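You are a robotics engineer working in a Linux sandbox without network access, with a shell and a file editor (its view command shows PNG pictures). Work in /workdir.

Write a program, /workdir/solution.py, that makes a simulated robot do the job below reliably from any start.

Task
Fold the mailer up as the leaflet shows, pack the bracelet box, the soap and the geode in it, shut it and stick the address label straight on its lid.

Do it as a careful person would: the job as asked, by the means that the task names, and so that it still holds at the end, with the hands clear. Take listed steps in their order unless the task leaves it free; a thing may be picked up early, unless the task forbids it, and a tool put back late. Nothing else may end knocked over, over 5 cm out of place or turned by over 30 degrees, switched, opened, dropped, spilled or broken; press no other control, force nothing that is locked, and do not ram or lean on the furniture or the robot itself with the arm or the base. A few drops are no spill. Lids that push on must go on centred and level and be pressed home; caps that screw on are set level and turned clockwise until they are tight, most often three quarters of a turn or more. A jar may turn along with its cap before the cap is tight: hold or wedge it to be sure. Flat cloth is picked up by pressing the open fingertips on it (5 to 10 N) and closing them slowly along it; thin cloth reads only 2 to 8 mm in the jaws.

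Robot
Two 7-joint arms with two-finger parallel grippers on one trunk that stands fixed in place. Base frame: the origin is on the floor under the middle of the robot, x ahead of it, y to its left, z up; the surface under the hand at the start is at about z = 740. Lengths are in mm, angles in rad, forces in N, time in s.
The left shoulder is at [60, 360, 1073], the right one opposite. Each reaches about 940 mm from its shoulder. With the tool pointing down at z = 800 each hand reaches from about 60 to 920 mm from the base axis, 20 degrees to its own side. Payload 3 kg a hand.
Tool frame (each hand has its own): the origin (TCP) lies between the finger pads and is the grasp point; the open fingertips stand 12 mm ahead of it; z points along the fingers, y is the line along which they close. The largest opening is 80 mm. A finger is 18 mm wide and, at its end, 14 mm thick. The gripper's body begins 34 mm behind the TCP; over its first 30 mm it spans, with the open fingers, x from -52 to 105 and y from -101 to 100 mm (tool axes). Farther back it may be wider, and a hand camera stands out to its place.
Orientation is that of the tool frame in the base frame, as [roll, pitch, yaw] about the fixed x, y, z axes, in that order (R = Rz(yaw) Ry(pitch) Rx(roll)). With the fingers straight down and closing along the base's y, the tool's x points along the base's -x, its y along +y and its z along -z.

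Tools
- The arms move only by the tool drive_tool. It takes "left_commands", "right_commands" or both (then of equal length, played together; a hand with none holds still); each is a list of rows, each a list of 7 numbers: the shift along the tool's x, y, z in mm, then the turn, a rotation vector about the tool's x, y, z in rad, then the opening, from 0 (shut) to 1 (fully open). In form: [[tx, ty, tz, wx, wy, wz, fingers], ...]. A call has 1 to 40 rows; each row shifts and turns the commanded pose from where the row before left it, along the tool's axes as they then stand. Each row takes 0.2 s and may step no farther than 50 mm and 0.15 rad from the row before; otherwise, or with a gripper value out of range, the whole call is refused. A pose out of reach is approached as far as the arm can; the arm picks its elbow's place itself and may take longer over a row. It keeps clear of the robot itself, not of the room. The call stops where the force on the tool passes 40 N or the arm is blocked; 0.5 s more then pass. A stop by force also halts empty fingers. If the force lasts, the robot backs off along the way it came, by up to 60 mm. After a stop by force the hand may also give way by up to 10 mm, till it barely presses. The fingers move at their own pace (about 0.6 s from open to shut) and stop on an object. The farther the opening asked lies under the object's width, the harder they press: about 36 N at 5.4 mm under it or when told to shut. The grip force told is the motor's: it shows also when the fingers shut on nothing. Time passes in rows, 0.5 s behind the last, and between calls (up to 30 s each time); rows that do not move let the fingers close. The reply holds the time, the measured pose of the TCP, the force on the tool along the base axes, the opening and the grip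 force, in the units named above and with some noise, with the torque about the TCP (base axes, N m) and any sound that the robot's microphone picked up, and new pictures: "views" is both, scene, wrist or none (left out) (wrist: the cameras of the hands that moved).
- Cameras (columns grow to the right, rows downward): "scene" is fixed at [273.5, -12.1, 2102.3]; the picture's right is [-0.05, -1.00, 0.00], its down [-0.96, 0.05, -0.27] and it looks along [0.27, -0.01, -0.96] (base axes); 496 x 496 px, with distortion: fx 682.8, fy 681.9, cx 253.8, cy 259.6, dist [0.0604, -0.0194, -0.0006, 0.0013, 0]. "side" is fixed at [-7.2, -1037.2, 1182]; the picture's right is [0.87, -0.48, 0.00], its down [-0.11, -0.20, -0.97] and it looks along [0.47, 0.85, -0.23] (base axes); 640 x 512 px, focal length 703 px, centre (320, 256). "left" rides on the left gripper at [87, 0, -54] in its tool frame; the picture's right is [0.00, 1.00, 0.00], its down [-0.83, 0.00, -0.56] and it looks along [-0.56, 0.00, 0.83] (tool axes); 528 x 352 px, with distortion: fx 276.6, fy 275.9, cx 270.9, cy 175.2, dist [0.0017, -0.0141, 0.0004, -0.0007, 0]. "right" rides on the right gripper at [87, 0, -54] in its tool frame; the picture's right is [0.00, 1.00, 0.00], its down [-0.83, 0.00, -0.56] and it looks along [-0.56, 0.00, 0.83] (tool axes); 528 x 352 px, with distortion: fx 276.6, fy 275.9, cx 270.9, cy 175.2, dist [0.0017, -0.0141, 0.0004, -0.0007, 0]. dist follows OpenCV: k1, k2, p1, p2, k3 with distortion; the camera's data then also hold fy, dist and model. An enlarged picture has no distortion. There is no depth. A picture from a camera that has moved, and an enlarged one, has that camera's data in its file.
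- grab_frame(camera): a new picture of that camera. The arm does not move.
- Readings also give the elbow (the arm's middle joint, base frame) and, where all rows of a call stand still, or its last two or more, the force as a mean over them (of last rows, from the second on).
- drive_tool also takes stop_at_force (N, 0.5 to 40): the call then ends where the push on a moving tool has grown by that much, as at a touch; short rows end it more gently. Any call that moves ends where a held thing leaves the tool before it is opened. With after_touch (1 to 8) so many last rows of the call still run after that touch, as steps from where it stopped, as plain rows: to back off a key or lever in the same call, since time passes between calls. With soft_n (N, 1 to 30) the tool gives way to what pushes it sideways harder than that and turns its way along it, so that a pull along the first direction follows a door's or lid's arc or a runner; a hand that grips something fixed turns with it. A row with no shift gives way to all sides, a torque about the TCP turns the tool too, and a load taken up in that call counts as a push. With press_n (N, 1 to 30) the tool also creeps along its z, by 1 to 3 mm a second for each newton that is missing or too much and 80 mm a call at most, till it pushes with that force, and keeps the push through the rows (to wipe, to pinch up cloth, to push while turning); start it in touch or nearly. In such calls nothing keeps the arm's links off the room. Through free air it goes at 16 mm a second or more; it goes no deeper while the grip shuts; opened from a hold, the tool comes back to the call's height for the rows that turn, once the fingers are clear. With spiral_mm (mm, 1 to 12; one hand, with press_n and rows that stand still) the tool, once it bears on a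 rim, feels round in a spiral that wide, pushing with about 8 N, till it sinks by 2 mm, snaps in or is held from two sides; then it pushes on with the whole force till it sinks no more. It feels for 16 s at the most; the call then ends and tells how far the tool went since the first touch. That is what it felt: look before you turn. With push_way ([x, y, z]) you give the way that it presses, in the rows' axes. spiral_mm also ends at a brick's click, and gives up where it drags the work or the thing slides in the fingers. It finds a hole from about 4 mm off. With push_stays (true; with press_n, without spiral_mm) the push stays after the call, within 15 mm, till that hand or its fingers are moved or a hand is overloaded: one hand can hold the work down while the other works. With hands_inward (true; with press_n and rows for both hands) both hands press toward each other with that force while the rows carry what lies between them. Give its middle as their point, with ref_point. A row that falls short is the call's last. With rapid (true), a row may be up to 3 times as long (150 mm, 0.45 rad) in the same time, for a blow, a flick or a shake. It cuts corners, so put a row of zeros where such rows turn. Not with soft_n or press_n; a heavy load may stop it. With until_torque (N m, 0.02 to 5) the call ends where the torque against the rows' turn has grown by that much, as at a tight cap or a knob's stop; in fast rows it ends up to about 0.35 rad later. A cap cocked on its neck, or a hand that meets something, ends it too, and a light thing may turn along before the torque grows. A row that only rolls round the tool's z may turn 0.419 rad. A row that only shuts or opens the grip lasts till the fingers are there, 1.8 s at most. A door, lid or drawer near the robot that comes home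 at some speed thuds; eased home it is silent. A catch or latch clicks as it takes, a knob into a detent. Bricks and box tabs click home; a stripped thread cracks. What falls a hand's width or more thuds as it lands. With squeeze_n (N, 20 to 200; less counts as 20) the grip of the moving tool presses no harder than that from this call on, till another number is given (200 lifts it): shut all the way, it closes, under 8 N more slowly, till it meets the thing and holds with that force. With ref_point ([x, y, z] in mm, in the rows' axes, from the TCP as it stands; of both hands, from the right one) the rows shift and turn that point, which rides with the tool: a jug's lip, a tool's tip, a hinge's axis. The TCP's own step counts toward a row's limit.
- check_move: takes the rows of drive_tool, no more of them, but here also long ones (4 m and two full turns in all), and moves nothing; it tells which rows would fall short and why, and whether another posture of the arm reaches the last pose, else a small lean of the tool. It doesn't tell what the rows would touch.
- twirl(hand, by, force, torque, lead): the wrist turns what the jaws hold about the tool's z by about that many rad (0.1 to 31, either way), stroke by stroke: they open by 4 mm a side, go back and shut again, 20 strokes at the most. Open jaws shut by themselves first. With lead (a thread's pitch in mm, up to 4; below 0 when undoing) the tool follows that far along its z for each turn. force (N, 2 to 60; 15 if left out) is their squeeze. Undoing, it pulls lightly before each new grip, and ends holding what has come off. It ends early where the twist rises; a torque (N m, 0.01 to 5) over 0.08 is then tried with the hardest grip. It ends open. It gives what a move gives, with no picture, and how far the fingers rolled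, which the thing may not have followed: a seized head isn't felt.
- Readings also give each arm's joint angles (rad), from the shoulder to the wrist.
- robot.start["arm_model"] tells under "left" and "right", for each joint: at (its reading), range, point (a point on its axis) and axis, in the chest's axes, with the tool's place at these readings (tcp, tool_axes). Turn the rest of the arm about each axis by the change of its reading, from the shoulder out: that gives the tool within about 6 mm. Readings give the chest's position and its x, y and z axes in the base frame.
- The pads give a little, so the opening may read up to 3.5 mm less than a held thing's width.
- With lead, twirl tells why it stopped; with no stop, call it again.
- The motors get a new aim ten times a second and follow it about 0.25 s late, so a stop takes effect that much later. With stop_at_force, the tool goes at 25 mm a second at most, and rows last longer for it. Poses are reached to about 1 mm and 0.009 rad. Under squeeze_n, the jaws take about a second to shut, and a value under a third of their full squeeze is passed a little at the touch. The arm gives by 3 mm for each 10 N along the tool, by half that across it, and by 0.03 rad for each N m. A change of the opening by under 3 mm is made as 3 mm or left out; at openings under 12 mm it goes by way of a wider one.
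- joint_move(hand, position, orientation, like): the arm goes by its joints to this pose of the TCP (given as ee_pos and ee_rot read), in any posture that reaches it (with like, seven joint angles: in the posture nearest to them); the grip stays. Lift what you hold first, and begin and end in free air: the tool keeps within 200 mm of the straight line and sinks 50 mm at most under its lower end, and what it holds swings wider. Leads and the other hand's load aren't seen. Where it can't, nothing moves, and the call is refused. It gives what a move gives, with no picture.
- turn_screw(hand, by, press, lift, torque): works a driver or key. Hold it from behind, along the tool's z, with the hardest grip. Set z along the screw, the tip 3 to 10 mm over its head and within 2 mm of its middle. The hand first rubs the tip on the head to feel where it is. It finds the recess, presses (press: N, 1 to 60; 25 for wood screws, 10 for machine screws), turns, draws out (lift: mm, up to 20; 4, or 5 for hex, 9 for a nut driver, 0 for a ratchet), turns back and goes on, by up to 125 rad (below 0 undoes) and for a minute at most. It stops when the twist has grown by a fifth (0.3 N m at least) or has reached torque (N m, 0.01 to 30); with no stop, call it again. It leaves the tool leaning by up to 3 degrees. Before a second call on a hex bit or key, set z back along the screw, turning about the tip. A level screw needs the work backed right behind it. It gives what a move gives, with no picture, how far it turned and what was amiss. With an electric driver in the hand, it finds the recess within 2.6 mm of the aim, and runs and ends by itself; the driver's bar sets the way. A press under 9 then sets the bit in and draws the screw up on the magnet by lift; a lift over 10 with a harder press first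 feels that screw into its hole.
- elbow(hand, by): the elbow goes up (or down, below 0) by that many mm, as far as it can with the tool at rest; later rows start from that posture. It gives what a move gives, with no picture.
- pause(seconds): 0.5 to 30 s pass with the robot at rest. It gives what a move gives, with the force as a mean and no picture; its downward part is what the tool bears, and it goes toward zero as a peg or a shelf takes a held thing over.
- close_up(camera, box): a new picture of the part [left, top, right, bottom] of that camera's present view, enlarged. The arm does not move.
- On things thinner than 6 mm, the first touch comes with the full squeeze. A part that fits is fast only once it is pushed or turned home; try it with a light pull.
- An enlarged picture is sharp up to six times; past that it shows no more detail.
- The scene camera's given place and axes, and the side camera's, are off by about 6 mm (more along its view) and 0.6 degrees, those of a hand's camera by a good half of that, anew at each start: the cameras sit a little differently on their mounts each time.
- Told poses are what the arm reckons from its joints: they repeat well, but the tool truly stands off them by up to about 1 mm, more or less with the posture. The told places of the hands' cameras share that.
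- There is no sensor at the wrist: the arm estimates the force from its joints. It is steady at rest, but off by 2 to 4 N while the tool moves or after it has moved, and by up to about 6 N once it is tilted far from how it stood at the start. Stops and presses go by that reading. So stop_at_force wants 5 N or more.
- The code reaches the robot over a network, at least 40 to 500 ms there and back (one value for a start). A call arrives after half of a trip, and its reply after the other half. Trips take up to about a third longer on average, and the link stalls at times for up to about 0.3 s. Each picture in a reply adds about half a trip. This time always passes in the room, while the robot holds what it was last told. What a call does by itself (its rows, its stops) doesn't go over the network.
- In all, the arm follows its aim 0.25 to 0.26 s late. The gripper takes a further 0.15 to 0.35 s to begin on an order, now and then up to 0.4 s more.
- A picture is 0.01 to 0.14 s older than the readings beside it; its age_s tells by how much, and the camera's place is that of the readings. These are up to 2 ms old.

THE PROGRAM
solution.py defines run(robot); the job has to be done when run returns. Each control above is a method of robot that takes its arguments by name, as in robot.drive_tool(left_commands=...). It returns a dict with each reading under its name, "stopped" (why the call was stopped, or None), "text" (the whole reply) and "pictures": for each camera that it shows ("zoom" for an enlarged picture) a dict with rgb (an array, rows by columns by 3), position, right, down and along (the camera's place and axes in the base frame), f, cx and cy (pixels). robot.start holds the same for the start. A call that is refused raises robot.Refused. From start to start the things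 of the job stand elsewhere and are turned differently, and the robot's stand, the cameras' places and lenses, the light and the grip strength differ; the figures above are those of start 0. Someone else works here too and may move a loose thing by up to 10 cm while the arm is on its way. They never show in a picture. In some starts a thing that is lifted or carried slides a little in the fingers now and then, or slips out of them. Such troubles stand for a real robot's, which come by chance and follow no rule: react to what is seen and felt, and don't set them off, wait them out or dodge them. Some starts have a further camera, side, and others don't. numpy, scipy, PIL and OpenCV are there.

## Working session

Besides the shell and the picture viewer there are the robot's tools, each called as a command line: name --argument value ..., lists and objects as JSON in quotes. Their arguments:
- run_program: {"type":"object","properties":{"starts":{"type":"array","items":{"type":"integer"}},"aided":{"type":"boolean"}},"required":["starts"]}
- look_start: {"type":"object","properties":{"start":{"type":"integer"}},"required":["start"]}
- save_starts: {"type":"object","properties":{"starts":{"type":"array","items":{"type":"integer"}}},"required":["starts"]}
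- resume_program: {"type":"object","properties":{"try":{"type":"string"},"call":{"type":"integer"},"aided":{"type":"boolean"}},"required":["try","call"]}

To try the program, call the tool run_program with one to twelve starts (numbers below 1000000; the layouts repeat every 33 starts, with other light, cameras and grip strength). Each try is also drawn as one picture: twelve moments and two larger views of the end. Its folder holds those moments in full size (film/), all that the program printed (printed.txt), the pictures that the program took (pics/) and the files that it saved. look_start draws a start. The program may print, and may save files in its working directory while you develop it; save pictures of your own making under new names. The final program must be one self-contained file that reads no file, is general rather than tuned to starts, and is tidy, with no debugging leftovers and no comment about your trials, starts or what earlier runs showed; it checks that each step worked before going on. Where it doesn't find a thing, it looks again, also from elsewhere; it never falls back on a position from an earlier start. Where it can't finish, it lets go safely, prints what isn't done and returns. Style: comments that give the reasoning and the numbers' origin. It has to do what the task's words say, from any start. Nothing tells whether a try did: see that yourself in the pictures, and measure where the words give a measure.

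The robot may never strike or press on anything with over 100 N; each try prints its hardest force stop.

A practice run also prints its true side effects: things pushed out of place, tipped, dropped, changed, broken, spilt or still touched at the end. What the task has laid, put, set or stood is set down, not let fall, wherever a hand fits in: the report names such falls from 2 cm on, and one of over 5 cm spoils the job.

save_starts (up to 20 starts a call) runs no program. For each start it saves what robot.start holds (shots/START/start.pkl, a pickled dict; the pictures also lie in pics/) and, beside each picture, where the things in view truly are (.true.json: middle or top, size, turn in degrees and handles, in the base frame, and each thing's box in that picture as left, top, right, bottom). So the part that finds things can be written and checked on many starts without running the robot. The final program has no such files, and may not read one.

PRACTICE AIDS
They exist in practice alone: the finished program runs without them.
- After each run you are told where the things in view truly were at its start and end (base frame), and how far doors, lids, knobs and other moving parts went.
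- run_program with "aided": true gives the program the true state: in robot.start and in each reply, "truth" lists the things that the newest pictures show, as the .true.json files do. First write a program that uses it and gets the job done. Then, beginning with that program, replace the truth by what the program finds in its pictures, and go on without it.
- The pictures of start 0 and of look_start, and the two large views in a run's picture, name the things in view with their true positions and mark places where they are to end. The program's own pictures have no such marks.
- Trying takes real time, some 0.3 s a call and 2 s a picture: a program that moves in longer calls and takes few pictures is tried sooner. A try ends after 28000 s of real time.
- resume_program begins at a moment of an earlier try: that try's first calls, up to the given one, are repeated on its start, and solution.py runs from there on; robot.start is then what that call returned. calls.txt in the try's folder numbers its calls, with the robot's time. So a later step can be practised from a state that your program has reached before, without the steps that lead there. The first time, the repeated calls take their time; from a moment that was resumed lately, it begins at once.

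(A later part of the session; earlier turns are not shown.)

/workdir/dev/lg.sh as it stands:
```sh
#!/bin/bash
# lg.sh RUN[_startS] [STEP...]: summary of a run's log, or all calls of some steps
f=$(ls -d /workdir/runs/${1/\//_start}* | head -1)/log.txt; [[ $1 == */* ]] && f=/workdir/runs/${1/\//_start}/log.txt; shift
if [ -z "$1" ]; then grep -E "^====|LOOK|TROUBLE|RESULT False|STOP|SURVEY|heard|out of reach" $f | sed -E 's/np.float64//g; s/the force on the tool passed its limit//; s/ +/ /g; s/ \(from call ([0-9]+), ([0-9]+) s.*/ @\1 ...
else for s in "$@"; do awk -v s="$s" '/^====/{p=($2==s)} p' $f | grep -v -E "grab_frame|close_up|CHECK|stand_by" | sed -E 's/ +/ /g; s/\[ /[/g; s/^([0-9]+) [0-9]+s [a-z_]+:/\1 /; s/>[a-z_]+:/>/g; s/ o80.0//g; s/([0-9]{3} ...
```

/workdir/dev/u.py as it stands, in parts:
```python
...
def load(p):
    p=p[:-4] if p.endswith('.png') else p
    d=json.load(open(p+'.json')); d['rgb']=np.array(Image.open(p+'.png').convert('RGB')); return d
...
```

run_program --starts '[0,1,8,2,3,5]' --aided true

```text
start 0: the program ran to its end; ended at 1071 s after 708 calls; force stops 1, the hardest at 40 N; side effects: mailer on the floor; picture: runs/087_start0/film.png
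truly, at the start (base frame, mm): mailer middle [581.0, -15.0, 741.0], turned -92.0 degrees; bracelet box middle [807.0, 230.0, 749.0], turned -89.0 degrees; mailer inside top [585.0, -15.0, 743.0], turned -92.0 degrees; soap middle [740.0, 326.0, 749.0], turned 148.0 degrees; geode middle [561.0, 294.0, 749.0], turned -91.0 degrees; address label middle [613.0, -336.0, 815.0], turned -92.0 degrees; mailer right back ear middle [659.0, -131.0, 741.0], turned to 0.0 degrees (shut 90.0, open 0.0); mailer right inner wall middle [575.0, -202.0, 741.0], turned to 0.0 degrees (shut 90.0, open 0.0); mailer right wall top middle [576.0, -170.0, 741.0], turned to 0.0 degrees (shut 90.0, open 0.0); label feeder middle [673.0, -338.0, 777.0], turned -92.0 degrees; mailer right outer wall middle [577.0, -138.0, 741.0], turned to -0.0 degrees (shut 90.0, open 0.0); mailer right lid wing middle [743.0, -124.0, 741.0], turned to 0.0 degrees (shut 90.0, open 0.0); mailer left inner wall middle [587.0, 171.0, 741.0], turned to 0.0 degrees (shut 90.0, open 0.0); mailer right front ear middle [496.0, -126.0, 741.0], turned to -0.0 degrees (shut 90.0, open 0.0); mailer left wall top middle [586.0, 140.0, 741.0], turned to 0.0 degrees (shut 90.0, open 0.0); mailer back wall middle [665.0, -18.0, 741.0], turned to -0.0 degrees (shut 90.0, open 0.0)
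truly, at the end (base frame, mm): mailer middle [287.0, 368.0, 52.0], turned -56.0 degrees; bracelet box middle [786.0, 496.0, 749.0], turned -90.0 degrees; soap middle [755.0, 362.0, 749.0], turned 1.0 degrees; geode middle [669.0, 452.0, 749.0], turned -173.0 degrees; address label middle [613.0, -336.0, 815.0], turned -92.0 degrees; red candle middle [619.0, 604.0, 774.0], turned -90.0 degrees; red candle middle [607.0, 666.0, 774.0], turned -90.0 degrees; carousel spindle middle [752.0, 745.0, 842.0], turned -70.0 degrees; red candle middle [619.0, 728.0, 774.0], turned -90.0 degrees; candle cup middle [522.0, 606.0, 754.0], turned 90.0 degrees; supply carton middle [1062.0, 390.0, 795.0], turned -88.0 degrees; candle cup middle [522.0, 674.0, 754.0], turned 90.0 degrees; red candle middle [607.0, 790.0, 774.0], turned -90.0 degrees; label feeder middle [673.0, -338.0, 777.0], turned -92.0 degrees
truly, parts that move: mailer right back ear turns from 90 (shut) to 0 (open) degrees: 0 at the start, -2.7 to 140.6 on the way, 89.4 at the end; mailer right inner wall turns from 90 (shut) to 0 (open) degrees: 0 at the start, 0 to 103.6 on the way, 89.6 at the end; mailer right wall top turns from 90 (shut) to 0 (open) degrees: 0 at the start, -0.3 to 98.2 on the way, 89.7 at the end; mailer right outer wall turns from 90 (shut) to 0 (open) degrees: -0 at the start, -0 to 90.4 on the way, 89.5 at the end; mailer right lid wing turns from 90 (shut) to 0 (open) degrees: 0 at the start, 0 to 0.1 on the way, 0 at the end; mailer left inner wall turns from 90 (shut) to 0 (open) degrees: 0 at the start, 0 to 108.3 on the way, 86.4 at the end; mailer right front ear turns from 90 (shut) to 0 (open) degrees: -0 at the start, -2 to 140 on the way, 89.4 at the end; mailer left wall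 top turns from 90 (shut) to 0 (open) degrees: 0 at the start, -0.4 to 98.1 on the way, 93 at the end
clear the ground: the thing slipped out of the fingers
roll the right wall: stopped in row 1 (left hand): the force on the tool passed its limit at 40 N (the readings are from after the stop); the commanded pose is now the measured one
draw the box to the middle: the mailer is not seen as it should be
draw the box to the middle: the mailer is not seen as it should be
pack the bracelet box: the mailer is not seen as it should be
pack the bracelet box: the mailer is not seen as it should be
pack the bracelet box: the mailer is not seen as it should be
pack the bracelet box: the mailer is not seen as it should be
pack the bracelet box: the mailer is not seen as it should be
pack the bracelet box: the mailer is not seen as it should be
pack the bracelet box: the mailer is not seen as it should be
pack the bracelet box: the mailer is not seen as it should be
pack the bracelet box: the mailer is not seen as it should be
pack the bracelet box: the thing slipped out of the fingers
FAILED at 14 pack the bracelet box
708 calls, 1071 s, real 1263 s

start 1: the program ran to its end; ended at 1122 s after 676 calls; force stops 0; side effects: none; picture: runs/087_start1/film.png
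truly, at the start (base frame, mm): mailer middle [531.0, 26.0, 741.0], turned -97.0 degrees; bracelet box middle [527.0, 279.0, 751.0], turned 149.0 degrees; mailer inside top [535.0, 26.0, 743.0], turned -97.0 degrees; soap middle [760.0, 242.0, 749.0], turned 47.0 degrees; geode middle [527.0, 407.0, 749.0], turned -61.0 degrees; address label middle [671.0, -230.0, 815.0], turned -121.0 degrees; mailer right outer wall middle [516.0, -96.0, 741.0], turned to 0.0 degrees (shut 90.0, open 0.0); mailer right wall top middle [513.0, -128.0, 741.0], turned to 0.0 degrees (shut 90.0, open 0.0); mailer right inner wall middle [509.0, -159.0, 741.0], turned to 0.0 degrees (shut 90.0, open 0.0); mailer right back ear middle [599.0, -96.0, 741.0], turned to 0.0 degrees (shut 90.0, open 0.0); mailer right front ear middle [436.0, -77.0, 741.0], turned to -0.0 degrees (shut 90.0, open 0.0); mailer right lid wing middle [683.0, -96.0, 741.0], turned to 0.0 degrees (shut 90.0, open 0.0); mailer back wall middle [613.0, 16.0, 741.0], turned to -0.0 degrees (shut 90.0, open 0.0); mailer left inner wall middle [553.0, 211.0, 741.0], turned to -0.0 degrees (shut 90.0, open 0.0); mailer front wall middle [449.0, 36.0, 741.0], turned to -0.0 degrees (shut 90.0, open 0.0); label feeder middle [722.0, -261.0, 777.0], turned -121.0 degrees
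truly, at the end (base frame, mm): mailer middle [529.0, 95.0, 741.0], turned -91.0 degrees; bracelet box middle [527.0, 135.0, 752.0], turned 89.0 degrees; mailer inside top [533.0, 95.0, 743.0], turned -91.0 degrees; soap middle [553.0, 71.0, 752.0], turned -1.0 degrees; geode middle [504.0, 68.0, 752.0], turned 163.0 degrees; address label middle [530.0, 82.0, 799.0], turned -91.0 degrees; mailer left wall top middle [530.0, 185.0, 799.0], turned to 93.5 degrees (shut 90.0, open 0.0); mailer right wall top middle [527.0, 5.0, 800.0], turned to 88.0 degrees (shut 90.0, open 0.0); mailer left front ear middle [500.0, 186.0, 769.0], turned to 89.5 degrees (shut 90.0, open 0.0); mailer left lid wing middle [531.0, 177.0, 776.0], turned to 88.9 degrees (shut 90.0, open 0.0); mailer left outer wall middle [531.0, 188.0, 771.0], turned to 89.5 degrees (shut 90.0, open 0.0); mailer right front ear middle [496.0, 5.0, 769.0], turned to 89.5 degrees (shut 90.0, open 0.0); mailer right lid wing middle [528.0, 13.0, 776.0], turned to 88.9 degrees (shut 90.0, open 0.0); mailer right outer wall middle [527.0, 1.0, 771.0], turned to 89.5 degrees (shut 90.0, open 0.0); mailer left inner wall middle [530.0, 181.0, 771.0], turned to 85.8 degrees (shut 90.0, open 0.0); mailer right inner wall middle [527.0, 9.0, 771.0], turned to 91.3 degrees (shut 90.0, open 0.0)
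truly, parts that move: mailer right outer wall turns from 90 (shut) to 0 (open) degrees: 0 at the start, 0 to 90.4 on the way, 89.5 at the end; mailer right wall top turns from 90 (shut) to 0 (open) degrees: 0 at the start, -0.3 to 99 on the way, 88 at the end; mailer right inner wall turns from 90 (shut) to 0 (open) degrees: 0 at the start, 0 to 106.5 on the way, 91.3 at the end; mailer right back ear turns from 90 (shut) to 0 (open) degrees: 0 at the start, -3.9 to 138.3 on the way, 89.5 at the end; mailer right front ear turns from 90 (shut) to 0 (open) degrees: -0 at the start, -5.1 to 140.2 on the way, 89.5 at the end; mailer right lid wing turns from 90 (shut) to 0 (open) degrees: 0 at the start, 0 to 148.2 on the way, 88.9 at the end; mailer back wall turns from 90 (shut) to 0 (open) degrees: -0 at the start, -0 to 136.6 on the way, 91.1 at the end; mailer left inner wall turns from 90 (shut) to 0 (open) degrees: -0 at the start, -0 to 106.3 on the way, 85.8 at the end
clear the ground: the thing slipped out of the fingers
turn the box: a hand did not reach its place
turn the box: a hand did not reach its place
ALL DONE
676 calls, 1122 s, real 1356 s

start 8: the program ran to its end; ended at 520 s after 270 calls; force stops 0; side effects: mailer left inner is still touched; picture: runs/087_start8/film.png
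truly, at the start (base frame, mm): mailer middle [670.0, -34.0, 742.0], turned 10.0 degrees; bracelet box middle [496.0, 378.0, 749.0], turned -161.0 degrees; mailer inside top [669.0, -30.0, 743.0], turned 10.0 degrees; soap middle [595.0, 311.0, 749.0], turned -37.0 degrees; geode middle [727.0, 355.0, 749.0], turned -80.0 degrees; address label middle [522.0, -299.0, 815.0], turned -102.0 degrees; label feeder middle [580.0, -311.0, 777.0], turned -102.0 degrees; mailer tuck flap middle [626.0, 205.0, 741.0], turned to 0.0 degrees (shut 90.0, open 0.0); mailer left lid wing middle [539.0, 110.0, 742.0], turned to -0.0 degrees (shut 90.0, open 0.0); mailer left front ear middle [573.0, -134.0, 742.0], turned to -0.0 degrees (shut 90.0, open 0.0); mailer lid middle [640.0, 128.0, 742.0], turned to 0.0 degrees (shut 90.0, open 0.0); mailer left outer wall middle [549.0, -56.0, 742.0], turned to -0.0 degrees (shut 90.0, open 0.0); mailer left wall top middle [518.0, -62.0, 742.0], turned to -0.0 degrees (shut 90.0, open 0.0); mailer left inner wall middle [486.0, -67.0, 742.0], turned to -0.0 degrees (shut 90.0, open 0.0); mailer front wall middle [685.0, -115.0, 742.0], turned to -0.0 degrees (shut 90.0, open 0.0); mailer left back ear middle [543.0, 26.0, 742.0], turned to -0.0 degrees (shut 90.0, open 0.0)
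truly, at the end (base frame, mm): mailer middle [564.0, 202.0, 742.0], turned -89.0 degrees; bracelet box middle [684.0, 485.0, 749.0], turned -90.0 degrees; mailer inside top [568.0, 202.0, 743.0], turned -89.0 degrees; soap middle [749.0, 595.0, 749.0], turned -180.0 degrees; geode middle [749.0, 375.0, 749.0], turned -170.0 degrees; address label middle [522.0, -299.0, 815.0], turned -102.0 degrees; mailer left inner wall middle [562.0, 389.0, 741.0], turned to 0.5 degrees (shut 90.0, open 0.0); mailer left wall top middle [562.0, 357.0, 741.0], turned to -0.4 degrees (shut 90.0, open 0.0); mailer right front ear middle [531.0, 110.0, 773.0], turned to 85.2 degrees (shut 90.0, open 0.0); mailer left outer wall middle [563.0, 325.0, 742.0], turned to -0.0 degrees (shut 90.0, open 0.0); mailer right back ear middle [610.0, 109.0, 776.0], turned to 79.4 degrees (shut 90.0, open 0.0); mailer right outer wall middle [566.0, 80.0, 742.0], turned to 0.7 degrees (shut 90.0, open 0.0); mailer left back ear middle [628.0, 317.0, 767.0], turned to 0.0 degrees (shut 90.0, open 0.0); mailer left front ear middle [504.0, 315.0, 769.0], turned to -0.9 degrees (shut 90.0, open 0.0); mailer right wall top middle [567.0, 47.0, 742.0], turned to 0.3 degrees (shut 90.0, open 0.0); mailer front wall middle [506.0, 201.0, 770.0], turned to 80.4 degrees (shut 90.0, open 0.0)
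truly, parts that move: mailer tuck flap turns from 90 (shut) to 0 (open) degrees: 0 at the start, 0 to 44.2 on the way, 21.6 at the end; mailer left lid wing turns from 90 (shut) to 0 (open) degrees: -0 at the start, -0 to 0.1 on the way, 0.1 at the end; mailer left front ear turns from 90 (shut) to 0 (open) degrees: -0 at the start, -7 to -0 on the way, -0.9 at the end; mailer lid turns from 90 (shut) to 0 (open) degrees: 0 at the start, -31.6 to 10.6 on the way, -14.6 at the end; mailer left outer wall turns from 90 (shut) to 0 (open) degrees: -0 at the start, -8.8 to 0.5 on the way, -0 at the end; mailer left wall top turns from 90 (shut) to 0 (open) degrees: -0 at the start, -0.4 to 2.5 on the way, -0.4 at the end; mailer left inner wall turns from 90 (shut) to 0 (open) degrees: -0 at the start, -0 to 4.2 on the way, 0.5 at the end; mailer front wall turns from 90 (shut) to 0 (open) degrees: -0 at the start, -0 to 138.2 on the way, 80.4 at the end
fold the right ears: a hand did not reach its place
fold the right ears: a hand did not reach its place
fold the right ears: a hand did not reach its place
fold the right ears: a hand did not reach its place
fold the right ears: a hand did not reach its place
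fold the right ears: a hand did not reach its place
fold the right ears: a hand did not reach its place
fold the right ears: a hand did not reach its place
FAILED at 7 fold the right ears
270 calls, 520 s, real 676 s

start 2: the program ran to its end; ended at 1344 s after 677 calls; force stops 0; side effects: none; picture: runs/087_start2/film.png
truly, at the start (base frame, mm): mailer middle [621.0, 59.0, 741.0], turned -60.0 degrees; bracelet box middle [623.0, 416.0, 749.0], turned -35.0 degrees; mailer inside top [624.0, 61.0, 743.0], turned -60.0 degrees; soap middle [863.0, 346.0, 749.0], turned 44.0 degrees; geode middle [730.0, 369.0, 749.0], turned -172.0 degrees; address label middle [732.0, -325.0, 815.0], turned -60.0 degrees; mailer right front ear middle [607.0, -80.0, 741.0], turned to -0.0 degrees (shut 90.0, open 0.0); mailer right inner wall middle [714.0, -103.0, 741.0], turned to 0.0 degrees (shut 90.0, open 0.0); mailer right wall top middle [698.0, -75.0, 741.0], turned to 0.0 degrees (shut 90.0, open 0.0); mailer right outer wall middle [682.0, -47.0, 741.0], turned to -0.0 degrees (shut 90.0, open 0.0); mailer front wall middle [549.0, 18.0, 741.0], turned to 0.0 degrees (shut 90.0, open 0.0); label feeder middle [784.0, -296.0, 777.0], turned -60.0 degrees; candle cup middle [572.0, 724.0, 754.0], turned 90.0 degrees; candle cup middle [572.0, 656.0, 754.0], turned 90.0 degrees; mailer right back ear middle [748.0, 1.0, 741.0], turned to 0.0 degrees (shut 90.0, open 0.0); mailer left front ear middle [493.0, 117.0, 741.0], turned to -0.0 degrees (shut 90.0, open 0.0)
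truly, at the end (base frame, mm): mailer middle [573.0, 11.0, 741.0], turned -90.0 degrees; bracelet box middle [575.0, 55.0, 752.0], turned -91.0 degrees; mailer inside top [577.0, 11.0, 743.0], turned -90.0 degrees; soap middle [602.0, -10.0, 752.0], turned 0.0 degrees; geode middle [555.0, -11.0, 752.0], turned 173.0 degrees; address label middle [575.0, -1.0, 799.0], turned -90.0 degrees; mailer right wall top middle [573.0, -79.0, 800.0], turned to 89.6 degrees (shut 90.0, open 0.0); mailer left wall top middle [574.0, 101.0, 799.0], turned to 90.6 degrees (shut 90.0, open 0.0); mailer right front ear middle [543.0, -79.0, 769.0], turned to 89.5 degrees (shut 90.0, open 0.0); mailer right lid wing middle [574.0, -71.0, 776.0], turned to 88.9 degrees (shut 90.0, open 0.0); mailer left front ear middle [543.0, 101.0, 769.0], turned to 89.5 degrees (shut 90.0, open 0.0); mailer right outer wall middle [573.0, -82.0, 771.0], turned to 89.5 degrees (shut 90.0, open 0.0); mailer left lid wing middle [574.0, 93.0, 776.0], turned to 88.9 degrees (shut 90.0, open 0.0); mailer left outer wall middle [574.0, 105.0, 771.0], turned to 89.5 degrees (shut 90.0, open 0.0); mailer right inner wall middle [573.0, -75.0, 771.0], turned to 89.7 degrees (shut 90.0, open 0.0); mailer left inner wall middle [574.0, 97.0, 771.0], turned to 88.7 degrees (shut 90.0, open 0.0)
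truly, parts that move: mailer right front ear turns from 90 (shut) to 0 (open) degrees: -0 at the start, -7.3 to 140.4 on the way, 89.5 at the end; mailer right inner wall turns from 90 (shut) to 0 (open) degrees: 0 at the start, 0 to 106.8 on the way, 89.7 at the end; mailer right wall top turns from 90 (shut) to 0 (open) degrees: 0 at the start, -0.3 to 98.7 on the way, 89.6 at the end; mailer right outer wall turns from 90 (shut) to 0 (open) degrees: -0 at the start, -0.1 to 90.4 on the way, 89.5 at the end; mailer front wall turns from 90 (shut) to 0 (open) degrees: 0 at the start, -0.1 to 138.3 on the way, 89.3 at the end; mailer right back ear turns from 90 (shut) to 0 (open) degrees: 0 at the start, -0.8 to 139 on the way, 89.5 at the end; mailer left front ear turns from 90 (shut) to 0 (open) degrees: -0 at the start, -7.3 to 140 on the way, 89.5 at the end; mailer left inner wall turns from 90 (shut) to 0 (open) degrees: 0 at the start, 0 to 106.9 on the way, 88.7 at the end
pack the bracelet box: the thing slipped out of the fingers
pack the soap: the soap is not in the jaws
ALL DONE
677 calls, 1343 s, real 1492 s

start 3: the program ran to its end; ended at 764 s after 439 calls; force stops 0; side effects: none; picture: runs/087_start3/film.png
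truly, at the start (base frame, mm): mailer middle [609.0, -110.0, 742.0], turned 108.0 degrees; bracelet box middle [742.0, 90.0, 749.0], turned -124.0 degrees; mailer inside top [606.0, -111.0, 743.0], turned 108.0 degrees; soap middle [738.0, 262.0, 749.0], turned 123.0 degrees; geode middle [556.0, 249.0, 749.0], turned 148.0 degrees; address label middle [691.0, -420.0, 815.0], turned -53.0 degrees; mailer left lid wing middle [483.0, -258.0, 742.0], turned to -0.0 degrees (shut 90.0, open 0.0); mailer left back ear middle [566.0, -243.0, 742.0], turned to -0.0 degrees (shut 90.0, open 0.0); mailer lid middle [453.0, -160.0, 742.0], turned to -0.0 degrees (shut 90.0, open 0.0); mailer tuck flap middle [378.0, -183.0, 741.0], turned to 0.0 degrees (shut 90.0, open 0.0); mailer back wall middle [530.0, -135.0, 742.0], turned to -0.0 degrees (shut 90.0, open 0.0); mailer right inner wall middle [553.0, 68.0, 742.0], turned to -0.0 degrees (shut 90.0, open 0.0); mailer left outer wall middle [646.0, -227.0, 742.0], turned to -0.0 degrees (shut 90.0, open 0.0); mailer left wall top middle [656.0, -258.0, 742.0], turned to -0.0 degrees (shut 90.0, open 0.0); mailer left inner wall middle [666.0, -288.0, 742.0], turned to -0.0 degrees (shut 90.0, open 0.0); mailer right wall top middle [563.0, 37.0, 742.0], turned to -0.0 degrees (shut 90.0, open 0.0)
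truly, at the end (base frame, mm): mailer middle [517.0, -1.0, 741.0], turned -88.0 degrees; bracelet box middle [801.0, 380.0, 749.0], turned -90.0 degrees; mailer inside top [521.0, -1.0, 743.0], turned -88.0 degrees; soap middle [738.0, 262.0, 749.0], turned 123.0 degrees; geode middle [637.0, 316.0, 749.0], turned 12.0 degrees; address label middle [691.0, -420.0, 815.0], turned -53.0 degrees; mailer right inner wall middle [522.0, -126.0, 821.0], turned to 1.2 degrees (shut 90.0, open 0.0); mailer right lid wing middle [630.0, -100.0, 835.0], turned to 0.1 degrees (shut 90.0, open 0.0); mailer right wall top middle [522.0, -131.0, 789.0], turned to 47.7 degrees (shut 90.0, open 0.0); mailer left inner wall middle [510.0, 176.0, 783.0], turned to 1.2 degrees (shut 90.0, open 0.0); mailer left lid wing middle [622.0, 107.0, 835.0], turned to -1.3 degrees (shut 90.0, open 0.0); mailer right front ear middle [485.0, -95.0, 773.0], turned to 81.9 degrees (shut 90.0, open 0.0); mailer tuck flap middle [677.0, 6.0, 893.0], turned to 3.0 degrees (shut 90.0, open 0.0); mailer right back ear middle [561.0, -93.0, 775.0], turned to 79.7 degrees (shut 90.0, open 0.0); mailer right outer wall middle [521.0, -113.0, 764.0], turned to 50.0 degrees (shut 90.0, open 0.0); mailer left wall top middle [511.0, 149.0, 766.0], turned to 7.8 degrees (shut 90.0, open 0.0)
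truly, parts that move: mailer left lid wing turns from 90 (shut) to 0 (open) degrees: -0 at the start, -5.5 to 0.2 on the way, -1.3 at the end; mailer left back ear turns from 90 (shut) to 0 (open) degrees: -0 at the start, -0 to 136.6 on the way, 78.8 at the end; mailer lid turns from 90 (shut) to 0 (open) degrees: -0 at the start, -43 to 32.5 on the way, -43 at the end; mailer tuck flap turns from 90 (shut) to 0 (open) degrees: 0 at the start, -5.7 to 42.4 on the way, 3 at the end; mailer back wall turns from 90 (shut) to 0 (open) degrees: -0 at the start, -0 to 132 on the way, 89.7 at the end; mailer right inner wall turns from 90 (shut) to 0 (open) degrees: -0 at the start, -0 to 10.6 on the way, 1.2 at the end; mailer left outer wall turns from 90 (shut) to 0 (open) degrees: -0 at the start, -0 to 60.4 on the way, 23.3 at the end; mailer left wall top turns from 90 (shut) to 0 (open) degrees: -0 at the start, -0.4 to 20.1 on the way, 7.8 at the end
fold the front wall: a hand did not reach its place
fold the back wall: not right yet
fold the left ears: a hand did not reach its place
roll the right wall: a hand did not reach its place
roll the right wall: a hand did not reach its place
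roll the right wall: a hand did not reach its place
FAILED at 10 roll the right wall
439 calls, 764 s, real 944 s

start 5: the program ran to its end; ended at 1149 s after 663 calls; force stops 2, the hardest at 41 N; side effects: none; picture: runs/087_start5/film.png
truly, at the start (base frame, mm): mailer middle [522.0, -21.0, 742.0], turned -102.0 degrees; bracelet box middle [432.0, 194.0, 749.0], turned 152.0 degrees; mailer inside top [525.0, -22.0, 743.0], turned -102.0 degrees; soap middle [559.0, 336.0, 749.0], turned 66.0 degrees; geode middle [591.0, 200.0, 751.0], turned -64.0 degrees; address label middle [607.0, -365.0, 815.0], turned -90.0 degrees; mailer left inner wall middle [560.0, 162.0, 741.0], turned to -0.0 degrees (shut 90.0, open 0.0); mailer left wall top middle [553.0, 131.0, 742.0], turned to -0.0 degrees (shut 90.0, open 0.0); label feeder middle [667.0, -365.0, 777.0], turned -90.0 degrees; mailer left front ear middle [465.0, 107.0, 742.0], turned to -0.0 degrees (shut 90.0, open 0.0); mailer left outer wall middle [547.0, 99.0, 742.0], turned to 0.0 degrees (shut 90.0, open 0.0); mailer right back ear middle [578.0, -149.0, 741.0], turned to 0.0 degrees (shut 90.0, open 0.0); mailer right inner wall middle [483.0, -204.0, 742.0], turned to -0.0 degrees (shut 90.0, open 0.0); mailer right wall top middle [490.0, -173.0, 742.0], turned to -0.0 degrees (shut 90.0, open 0.0); mailer right lid wing middle [662.0, -156.0, 741.0], turned to 0.0 degrees (shut 90.0, open 0.0); mailer right outer wall middle [496.0, -141.0, 742.0], turned to -0.0 degrees (shut 90.0, open 0.0)
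truly, at the end (base frame, mm): mailer middle [549.0, 33.0, 741.0], turned -93.0 degrees; bracelet box middle [550.0, 77.0, 752.0], turned 87.0 degrees; mailer inside top [553.0, 33.0, 743.0], turned -93.0 degrees; soap middle [576.0, 10.0, 752.0], turned -3.0 degrees; geode middle [529.0, 9.0, 752.0], turned 165.0 degrees; address label middle [607.0, -365.0, 815.0], turned -90.0 degrees; mailer left wall top middle [553.0, 123.0, 799.0], turned to 91.1 degrees (shut 90.0, open 0.0); mailer right wall top middle [545.0, -57.0, 800.0], turned to 90.3 degrees (shut 90.0, open 0.0); mailer left front ear middle [522.0, 125.0, 769.0], turned to 89.5 degrees (shut 90.0, open 0.0); mailer left lid wing middle [553.0, 116.0, 776.0], turned to 88.9 degrees (shut 90.0, open 0.0); mailer right lid wing middle [546.0, -49.0, 776.0], turned to 88.9 degrees (shut 90.0, open 0.0); mailer right front ear middle [514.0, -55.0, 769.0], turned to 89.5 degrees (shut 90.0, open 0.0); mailer left outer wall middle [553.0, 127.0, 771.0], turned to 89.5 degrees (shut 90.0, open 0.0); mailer right outer wall middle [545.0, -60.0, 771.0], turned to 89.5 degrees (shut 90.0, open 0.0); mailer left inner wall middle [553.0, 120.0, 771.0], turned to 88.2 degrees (shut 90.0, open 0.0); mailer right inner wall middle [545.0, -53.0, 771.0], turned to 89.0 degrees (shut 90.0, open 0.0)
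truly, parts that move: mailer left inner wall turns from 90 (shut) to 0 (open) degrees: -0 at the start, -0 to 107.1 on the way, 88.2 at the end; mailer left wall top turns from 90 (shut) to 0 (open) degrees: -0 at the start, -0.4 to 98.2 on the way, 91.1 at the end; mailer left front ear turns from 90 (shut) to 0 (open) degrees: -0 at the start, -4.7 to 139.8 on the way, 89.5 at the end; mailer left outer wall turns from 90 (shut) to 0 (open) degrees: 0 at the start, -0.3 to 90.4 on the way, 89.5 at the end; mailer right back ear turns from 90 (shut) to 0 (open) degrees: 0 at the start, 0 to 136.9 on the way, 89.5 at the end; mailer right inner wall turns from 90 (shut) to 0 (open) degrees: -0 at the start, -0 to 109.6 on the way, 89 at the end; mailer right wall top turns from 90 (shut) to 0 (open) degrees: -0 at the start, -0.4 to 98.2 on the way, 90.3 at the end; mailer right lid wing turns from 90 (shut) to 0 (open) degrees: 0 at the start, 0 to 148.1 on the way, 88.9 at the end
fold the front wall: stopped in row 4 (left hand): the force on the tool passed its limit at 40 N (the readings are from after the stop); the commanded pose is now the measured one
fold the left ears: stopped in row 22 (right hand): the force on the tool passed its limit at 41 N (the readings are from after the stop); the commanded pose is now the measured one
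fold the left ears: stopped in row 2 (left hand): the arm was blocked (hand on something outside); the commanded pose is now the measured one
fold the left ears: stopped in row 1 (left hand): the arm was blocked (forearm on the other arm); the commanded pose is now the measured one
fold the left ears: stopped in row 1 (left hand): the arm was blocked (forearm on the other arm); the commanded pose is now the measured one
fold the left ears: stopped in row 1 (left hand): the arm was blocked (forearm on the other arm); the commanded pose is now the measured one
shut the lid: not right yet
shut the lid: not right yet
shut the lid: not right yet
shut the lid: not right yet
FAILED at 21 shut the lid
663 calls, 1148 s, real 1321 s
```

```bash
cd /workdir; W=210 dev/lg.sh 087/0 12 13 | head -34; echo; W=230 dev/lg.sh 087/8 7 | head -30
```

```text
==== 12 press the side walls home (from call 411, 725 s, real 893 s)
413 1799>1790 travel 16 |r [527 -25.3 838.4] F[0 0 0] o0.0 e28
414 1799>1791 land 3 |r [527 -26.1 819.6] F[1 0 0] o0.0
415 1799>1791 land 12 |r [526 -25.9 813.5] F[-3 0 22] o0.0 e30
416 1799>1793>1517>1514 move 4 |r [527 -26.9 814.9] F[1 0 0] o0.0
417 1799>1793>1518 move 3 |r [527 -27. 841.5] F[0 0 0] o0.0
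421 1799>1790 travel 16 |l [533 149 838.4] F[-1 2 2] o0.0 e45
422 1799>1791 land 3 |l [533 150 818.8] F[0 2 0] o0.0
423 1799>1791 land 12 |l [533 149 814.2] F[1 1 28] o0.0 e52
424 1799>1793>1517>1514 move 4 |l [532 149 815.8] F[0 2 0] o0.0
425 1799>1793>1518 move 3 |l [532 149 841.8] F[0 2 -2] o0.0
 LOOK x=533(+1.1) y=61 yaw=-92 F=90 B=90 L=-27 T=8 lbe=90 lfe=90 lo=90 lt=93 li=87 rbe=90 rfe=90 ro=90 rt=93(+3.2) ri=87 [0.2s 0.99]
 RESULT True
==== 13 draw the box to the middle (from call 432, 759 s, real 917 s)
433 1609 spread_elbow joint_move |l [510 248 1048.5] F[-1 1 -1] o79.6 e-37f
434 1609 spread_elbow joint_move |l [510 248 1048.9] F[0 1 -1] o79.6 e-6f
435 1609 spread_elbow joint_move |l [510 247 1048.8] F[0 1 0] o79.6 e21f
436 1609 spread_elbow joint_move |l [510 247 1048.6] F[0 1 -1] o79.6 e53f
437 1609 spread_elbow joint_move |l [510 248 1048.5] F[1 1 1] o79.6 e95f
439 1610 travel 30 |r [476 37.7 837.6] F[0 -1 0] o60.0 e-75
440 1611 move 7 |r [478 37.2 787.9] F[-1 -2 1] o60.0 e-101
441 1612 grip 1 |r [478 37.3 788.1] F[1 0 0] o2.4
442 1618 move 4 |r [510 34.9 788.3] F[0 0 0] o2.4
443 1619 grip 1 |r [510 35. 788.7] F[0 0 0] o59.6
444 1620 move 5 |r [510 34.7 838 ] F[1 0 0] o59.6
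 LOOK - FAILED true: x=509 y=-135 yaw=75 F=90 B=90 lfe=90 lo=90 li=86 rbe=90 rfe=90 ro=90 rt=90 ri=90 [2.4s ]
 LOOK - FAILED true: x=517 y=-38 yaw=73 F=90 B=90 lfe=90 lo=90 li=86 rbe=89 rfe=89 ro=90 rt=90 ri=90 [2.6s ]
 LOOK - FAILED true: x=287 y=368 yaw=-56 [2.2s ]
 TROUBLE the mailer is not seen as it should be
460 2024 withdraw pause |l [609 207 1079.6] F[-1 0 0] o79.6 e-18 |r [609 -87.6 1078.4] F[0 -1 0] o79.6 e-26
461 2024 withdraw joint_move |l [609 207 1079.4] F[1 1 1] o79.6 e-12
462 2024 withdraw joint_move |l [609 207 1079.9] F[0 0 0] o79.6 e-3
463 2024 withdraw joint_move |l [609 207 1079.4] F[1 0 -1] o79.6 e1
464 2024 withdraw joint_move |l [609 207 1079.5] F[0 0 -1] o79.6 e11

==== 7 fold the right ears (from call 192, 346 s, real 420 s)
194 1631>1627>1507 travel 13 |l [566 379 782.5] F[0 1 0] e-135
195 1631>1627>1508 land 3 |l [566 380 759.6] F[-2 0 -2]
196 1631>1627>1508 land 12 |l [565 380 755.1] F[-2 -1 28] e-135
198 1634>1644 travel 14 |r [660 43.5 783.3] F[0 1 -1] o0.0 e-0
199 1634>1645 move 3 |r [660 67.4 783.6] F[0 -1 -1] o0.0
200 1634>1647 move 22 |r [583 129 773.9] F[-1 -2 -1] o0.0 e-141
201 1634>1648 pause pause |l [565 380 755.1] F[-2 -1 28] e-135 |r [584 129 773.5] F[-1 -1 -1] o0.0 e-140
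202 1634>1649 move 10 |r [594 76.7 783 ] F[-1 0 -1] o0.0 e-23
203 1634>1650 move 8 |r [595 36.4 842.4] F[-1 0 -2] o0.0 e-25
 LOOK x=567 y=202 yaw=-90 F=80 B=66 L=-13 T=20 rbe=88 [0.3s 0.99]
209 1634>1656 travel 32 |r [509 73.5 822.8] F[-1 0 0] o69.9 e-129
210 1634>1657 move 5 |r [509 75. 783.6] F[-1 0 0] o69.9
211 1634>1658 grip 1 |r [510 75.1 783.9] F[0 0 0] o2.9
212 1634>1662 move 27 |r [533 140 786.7] F[0 -11 2] o3.2 e-43
213 1634>1663 pause pause |l [565 381 754.9] F[-1 0 27] e-135 |r [533 141 786.7] F[0 -11 2] o3.4 e-42
214 1634>1664 move 12 |r [548 112 787.5] F[-1 -5 1] o2.9 e-71
215 1634>1665 grip 1 |r [548 112 787.4] F[-1 0 -1] o29.8
216 1634>1666 move 5 |r [547 112 806 ] F[-1 -1 -1] o29.8 right hand out of reach, approached as far as the arm can: row 3 (row 3: the arm would meet the other arm; short by 8.0 mm and 0.0 rad)
 TROUBLE a hand did not reach its place
217 2024 withdraw pause |l [565 381 754.8] F[-2 0 28] e-135 |r [547 113 806.1] F[-1 -1 -1] o29.8 e-71
218 2024 withdraw 1 |r [547 112 805.7] F[-2 -1 0] o69.9
219 2024 withdraw 11 |r [548 112 807.7] F[-2 -1 0] o69.9 e-70 right hand out of reach, approached as far as the arm can: row 1 (row 1: the arm would meet the other arm; short by 3.0 mm and 0.0 rad)
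221 1631>1627>1507 travel 3 |l [562 379 771.3] F[-2 1 -2]
222 1631>1627>1507 travel 2 |l [566 380 782.6] F[-1 1 -1]
223 1631>1627>1508 land 3 |l [565 381 759.6] F[0 2 -2]
224 1631>1627>1508 land 12 |l [564 381 755.2] F[-1 2 28] o79.8 e-134
226 1634>1656 travel 8 |r [545 100 826.9] F[-1 0 1] o69.9 e-80
227 1634>1657 move 6 |r [545 98.4 786.6] F[-1 0 2] o69.9 e-81
228 1634>1658 grip 1 |r [546 98.4 787.1] F[0 -3 0] o2.9
```

```bash
cd /workdir && grep -a -E "out of reach|STOP|TROUBLE|====|RESULT False" runs/087_start3/log.txt | sed -E 's/ +/ /g; s/out of reach, approached as far as the arm can//; s/\(from call.*//' | cut -c1-260 | head -40; echo; W=220 dev/lg.sh 087/5 8 | head -40;  W=200 dev/lg.sh 087/5 | tail -12
```

```text
==== 0 find the things 
==== 1 clear the ground 
==== 2 slide the blank into place 
==== 3 fold the front wall 
118 172s fold_front:1553 move 17 |r [ 525.2 -115.5 787.1] F[ 2 -3 3] o80.0 e77 right hand : row 16 (row 16: the arm would meet the other arm; short by 6.0 mm and 0.0 rad)
 TROUBLE a hand did not reach its place
==== 4 raise the end of the lid 
==== 5 fold the back wall 
 RESULT False
==== 6 turn the box 
==== 7 fold the right ears 
==== 8 fold the left ears 
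277 494s fold_ears:1634>push_back_ear:1647 move 22 |l [538.5 116. 775.7] F[ 0 -1 1] o0.4 e-161f left hand : row 20 (row 20: the arm would meet the other arm; short by 3.0 mm and 0.035 rad)
 TROUBLE a hand did not reach its place
==== 9 raise the side flaps 
==== 10 roll the right wall 
359 650s roll_side:1758 move 12 |r [520. -87.2 807.7] F[4 2 3] o38.0 e-144f right hand : row 1 (row 1: the arm would meet the other arm; short by 3.0 mm and 0.07 rad)
 TROUBLE a hand did not reach its place
393 700s roll_side:1758 move 12 |r [517.5 -88. 806.9] F[3 1 0] o38.0 e-94f right hand : row 1 (row 1: the arm would meet the other arm; short by 3.0 mm and 0.07 rad)
 TROUBLE a hand did not reach its place
426 748s roll_side:1758 move 12 |r [515.3 -88. 807. ] F[2 2 2] o38.5 e-93f right hand : row 1 (row 1: the arm would meet the other arm; short by 3.0 mm and 0.07 rad)
 TROUBLE a hand did not reach its place

==== 8 fold the left ears (from call 251, 456 s, real 581 s)
253 1631>1627>1507 travel 12 |r [512 -146 783.3] F[1 1 -2] o79.7 e-129f
254 1631>1627>1508 land 3 |r [510 -146 759.2] F[0 -1 0] o79.7
255 1631>1627>1508 land 12 |r [510 -146 754.6] F[0 1 29] o79.8 e-133f
257 1634>1644 travel 40 |l [604 190 783.1] F[0 4 0] o0.0 e-99f
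258 1634>1645 move 3 |l [605 167 783.8] F[2 3 -2] o0.0
259 1634>1647 move 22 |l [525 115 774.8] F[1 3 0] o0.0 e-138f left hand out of reach, approached as far as the arm can: row 21 (row 21: the arm would meet the other arm; short by 5.0 mm and 0.035 rad) the left forearm le
 TROUBLE stopped in row 22 (right hand): the force on the tool passed its limit at 41 N (the readings are from after the stop); the commanded pose is now the measured one
260 2024 withdraw pause |l [526 115 775 ] F[1 3 0] o0.0 e-137f |r [510 -147 754.8] F[1 -1 0] o79.8 e-134f the left forearm leant on something, up to 4 N
261 2024 withdraw 11 |r [509 -147 755.6] F[2 0 -2] o79.7 e-134f the left forearm leant on something, up to 6 N STOP stopped in row 2 (left hand): the arm was blocked (hand on something outside); the command
263 1631>1627>1507 travel 3 |r [510 -146 755.6] F[2 1 -2] o79.7 the left forearm leant on something, up to 5 N STOP stopped in row 1 (left hand): the arm was blocked (forearm on the other arm); the commande
 TROUBLE stopped in row 1 (left hand): the arm was blocked (forearm on the other arm); the commanded pose is now the measured one
264 2024 withdraw pause |l [526 115 775.2] F[0 3 -1] o0.0 e-137f |r [509 -146 755.6] F[2 1 -2] o79.7 e-134f
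265 2024 withdraw 11 |r [509 -146 755.6] F[3 1 -1] o79.7 e-134f STOP stopped in row 1 (left hand): the arm was blocked (forearm on the other arm); the commande
267 1631>1627>1507 travel 3 |r [509 -146 755.5] F[1 0 -2] o79.7 STOP stopped in row 1 (left hand): the arm was blocked (forearm on the other arm); the commande
 TROUBLE stopped in row 1 (left hand): the arm was blocked (forearm on the other arm); the commanded pose is now the measured one
268 2024 withdraw pause |l [526 115 775.2] F[1 2 0] o0.0 e-137f |r [509 -146 755.6] F[1 0 -1] o79.7 e-134f
269 2024 withdraw 11 |r [509 -147 810.5] F[3 2 -3] o79.7 e-121f
270 2024 withdraw joint_move |r [510 -146 810.8] F[1 -1 0] o79.7 e-99f
271 2024 withdraw joint_move |r [510 -147 811 ] F[1 1 0] o79.7 e-71f
272 2024 withdraw 11 |l [509 123 825.7] F[1 1 -2] o0.0 e-145f
273 2024 withdraw joint_move |l [509 123 826 ] F[1 1 -2] o0.0 e-154f
274 2024 withdraw joint_move |l [510 123 825.7] F[0 1 -2] o0.0 e-111f
 LOOK x=513 y=-8(-1.0) yaw=-87 F=80 B=70 L=-18 T=14 lbe=68(+6.2) rbe=79 rfe=84 [1.0s 0.99]
280 1609 spread_elbow joint_move |l [510 222 1048.5] F[0 0 0] e-57f
281 1609 spread_elbow joint_move |l [510 223 1048.8] F[1 0 0] e-29f
282 1609 spread_elbow joint_move |l [510 222 1048.2] F[1 0 0] e-2f
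283 1609 spread_elbow joint_move |l [510 222 1048.6] F[2 0 1] e22f
284 1609 spread_elbow joint_move |l [510 222 1049 ] F[1 1 0] e53f
285 1609 spread_elbow joint_move |l [510 222 1049.3] F[1 0 -2] e96f
287 1610 travel 30 |r [460 -34.5 837.9] F[0 1 -2] o59.8 e-112f
288 1611 move 7 |r [460 -36.3 788.1] F[1 1 -2] o59.8 e-132f
289 1612 grip 1 |r [460 -36.3 788.4] F[1 1 -1] o2.6
290 1618 move 5 |r [456 4.1 788.5] F[3 1 -2] o2.6
291 1619 grip 1 |r [455 4.1 788.5] F[3 1 -2] o60.1
292 1620 move 5 |r [455 4.7 838.5] F[1 0 -2] o60.1
 LOOK x=536 y=30 yaw=-90 F=80 B=67 L=-18 T=15 lbe=63 rbe=80 rfe=84 [0.8s 0.99]
299 1631>1627>1507 travel 11 |r [535 -148 782.4] F[2 2 -2] e128
300 1631>1627>1508 land 3 |r [536 -148 759.9] F[2 1 0]
301 1631>1627>1508 land 12 |r [535 -148 755.3] F[2 -2 27] e132
 LOOK x=543(+1.3) y=32(-1.6) yaw=-93 L=-11(+3.3) T=83 lw=86 rw=90(+4.0) [0.97]
==== 20 lower the lid @577 1022s
 LOOK x=548 y=33 yaw=-92 L=27 T=82 lw=78(-9.3) rw=90(+3.9) [0.97]
==== 21 shut the lid @589 1045s
 LOOK x=547(-1.7) y=32(-1.2) yaw=-92(+0.9) L=90 T=90 lw=78(-10.4) rw=90 [0.98]
 RESULT False
 LOOK x=547(-1.9) y=32(-1.3) yaw=-92 L=92 T=90 lw=78(-10.4) rw=90 [0.98]
 RESULT False
 LOOK x=547(-1.7) y=31(-1.7) yaw=-92 L=92 T=90 lw=78(-10.4) rw=90 [0.98]
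 RESULT False
 LOOK x=547(-1.8) y=32(-1.4) yaw=-92 L=90 T=90 lw=78(-10.4) rw=90 [0.98]
 RESULT False
```

```bash
cd /workdir && W=200 dev/lg.sh 087/0 | sed -n '/==== 6/,/==== 13/p'; ls runs/087_start0/pics | sed -n '/^4[23456][0-9]_.*png/p' | tr '\n' ' '; sed -n '/^44[0-9]/p;/^45[0-2]/p' runs/087_start0/calls.txt | tr '\n' ';'
```

```text
==== 6 turn the box @215 349s
 LOOK x=526 y=62 yaw=-90 F=78 B=69 L=-24 T=6 [0.99]
==== 7 fold the right ears @227 375s
 LOOK x=526 y=62 yaw=-90 F=78 B=70 L=-23 T=6 rbe=87 [0.99]
 LOOK x=527 y=62 yaw=-90 F=78 B=71 L=-24 T=7 rbe=88 rfe=85 [0.99]
==== 8 fold the left ears @257 450s
 LOOK x=526(+1.1) y=62(-1.2) yaw=-90 F=78 B=71 L=-25 T=7 lbe=84 rbe=87(+5.7) rfe=87(+5.1) [0.99]
 LOOK x=527(+1.1) y=61(-1.7) yaw=-90 F=78 B=71 L=-25 T=7 lbe=89 lfe=85 rbe=86(+4.2) rfe=88(+5.5) [0.99]
==== 9 raise the side flaps @287 527s
 LOOK x=527 y=60 yaw=-90 F=79 B=70 L=-24 T=7 lbe=96(+13.6) lfe=84(+2.6) lo=31 lt=10(+3.2) li=-2(-3.5) rbe=86(+4.3) rfe=87 ro=31 rt=10(+2.6) ri=-1(-2.7) [0.99]
==== 10 roll the right wall @306 566s
331 607s roll_side:1764 move 1 |r [519.7 -28.8 772. ] F[ 1 -2 -1] o9.2 STOP stopped in row 1 (left hand): at 40 N (the readings
 TROUBLE stopped in row 1 (left hand): at 40 N (the readings are from after the stop); the commanded pose is now the measured one
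 LOOK x=528(+1.0) y=61(-1.0) yaw=-90 F=90 B=82 L=-25 T=7 lbe=100 lfe=84 lo=24 lt=10 li=-5(-5.9) rbe=83(-6.7) rfe=86(-3.4) ro=90 rt=90(+9.9) ri=90(-9.2) [0.99]
351 636s roll_side:1740>draw_ears:1721 move 2 |l [529.9 152.4 808. ] F[-1 0 23] o46.4 heard: click, click
 LOOK x=532 y=62(-1.0) yaw=-92 F=90 B=88 L=-26 T=7 lbe=99 lfe=84 lo=19 lt=10 li=-1(-2.7) rbe=85(-4.6) rfe=86(-3.5) ro=90 rt=90 ri=90 [0.99]
==== 11 roll the left wall @378 673s
399 712s roll_side:1768 land 10 |l [527.9 152.7 768.7] F[-1 3 28] o9.6 e60 heard: click, click
 LOOK x=532 y=62(-1.0) yaw=-92 F=90 B=88 L=-25 T=7 lbe=99 lfe=84(-5.5) lo=90 lt=90 li=90 rbe=85 rfe=85 ro=90 rt=90 ri=90 [0.99]
==== 12 press the side walls home @411 725s
 LOOK x=533(+1.1) y=61 yaw=-92 L=-27 T=8 [0.99]
==== 13 draw the box to the middle @432 759s
423_zoom.png 424_left.png 425_right.png 458_zoom.png 459_left.png 460_right.png 440 774.6 s drive_tool;441 777.2 s drive_tool;442 778.6 s drive_tool;443 780.0 s drive_tool;444 781.7 s drive_tool;445 781.8 s check_move;446 788.7 s drive_tool;447 788.8 s close_up;448 789.0 s grab_frame;449 789.2 s grab_frame;450 791.8 s check_move;451 793.5 s drive_tool;452 793.6 s close_up;
```

```bash
cd /workdir && grep -a -E "^44[4-9] |^45[0-9] " runs/087_start0/log.txt | cut -c1-200; cat > /tmp/c.py <<'E'
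exec(open('dev/tv.py').read())
import os
for f in sorted(glob.glob('runs/087_start0/look_4[2-5]*.pkl')):
    rec=pickle.load(open(f,'rb')); print(f,[m['pic'] for m in rec['views']],{k:round(v) for k,v in rec['truth'].items()})
print(sorted(os.listdir('runs/087_start0/film')))
E
python3 /tmp/c.py; ls runs/087_start0/pics | grep png | tr '\n' ' ' | cut -c1-2500 | tail -c 900
```

```text
444 782s move_box:1620 move 5 |r [510.7  34.7 838. ] F[1 0 0] o59.6
446 789s move_box:1621>look:1256>stand_by:1244 travel 31 |l [ 545.6  249.8 1048.9] F[1 0 0] o79.6 e68f |r [ 544.3 -129.2 1049.6] F[ 0 -1 -1] o79.6 e13f
447 close_up scene pic 81
448 grab_frame left pic 82
449 grab_frame right pic 83
451 794s move_box:1621>look:1256>stand_by:1244 travel 5 |l [ 499.9  197.8 1068.4] F[1 1 0] o79.6 |r [ 499.4  -77.8 1068.5] F[ 1  0 -1] o79.6
452 close_up scene pic 84
453 grab_frame left pic 85
454 grab_frame right pic 86
456 799s move_box:1621>look:1256>stand_by:1244 travel 7 |l [ 609.5  207.2 1079.5] F[-1  0  0] o79.6 e-18 |r [ 610.1  -87.9 1078.3] F[ 0 -1 -1] o79.6 e-25
457 close_up scene pic 87
458 grab_frame left pic 88
459 grab_frame right pic 89
runs/087_start0/look_432.pkl [78, 79, 80] {'x': 532, 'y': 62, 'yaw': -92, 'lid': -26, 'tuck': 8, 'left front ear': 90, 'left wing': -2, 'left outer': 90, 'left top': 93, 'left inner': 86, 'right wing': 0, 'right outer': 90, 'right top': 90}
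runs/087_start0/look_449.pkl [81, 82, 83] {'x': 509, 'y': -135, 'yaw': 75, 'front': 90, 'back': 90, 'left front ear': 90, 'left outer': 90, 'left inner': 86, 'right back ear': 90, 'right front ear': 90, 'right outer': 90, 'right top': 90, 'right inner': 90}
runs/087_start0/look_454.pkl [84, 85, 86] {'x': 517, 'y': -38, 'yaw': 73, 'front': 90, 'back': 90, 'left front ear': 90, 'left outer': 90, 'left inner': 86, 'right back ear': 89, 'right front ear': 89, 'right wing': 0, 'right outer': 90, 'right top': 90, 'right inner': 90}
runs/087_start0/look_459.pkl [87, 88, 89] {'x': 287, 'y': 368, 'yaw': -56}
['00_0s.png', '01_30s.png', '02_83s.png', '03_112s.png', '04_159s.png', '05_223s.png', '06_365s.png', '07_524s.png', '08_650s.png', '09_764s.png', '10_943s.png', '11_1071s.png']
.png 581_right.png 584_zoom.png 585_left.png 586_right.png 591_left.png 597_left.png 601_zoom.png 602_right.png 605_zoom.png 606_right.png 609_zoom.png 610_right.png 617_left.png 623_zoom.png 624_left.png 625_right.png 628_zoom.png 629_left.png 630_right.png 633_zoom.png 634_left.png 635_right.png 641_left.png 646_left.png 650_zoom.png 651_right.png 654_zoom.png 655_right.png 658_zoom.png 659_right.png 666_left.png 672_zoom.png 673_left.png 674_right.png 677_zoom.png 678_left.png 679_right.png 682_zoom.png 683_left.png 684_right.png 690_left.png 695_left.png 699_zoom.png 700_right.png 703_zoom.png 704_right.png 707_zoom.png 708_right.png 714_left.png 720_zoom.png 721_left.png 722_right.png 725_zoom.png 726_left.png 727_right.png 730_zoom.png 731_left.png 732_right.png 737_left.png 743_left.png 747_zoom.png 748_right.png 751_zoom.png 752_right.png 755_zoom.png 756_right.png 763_left.png 
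```

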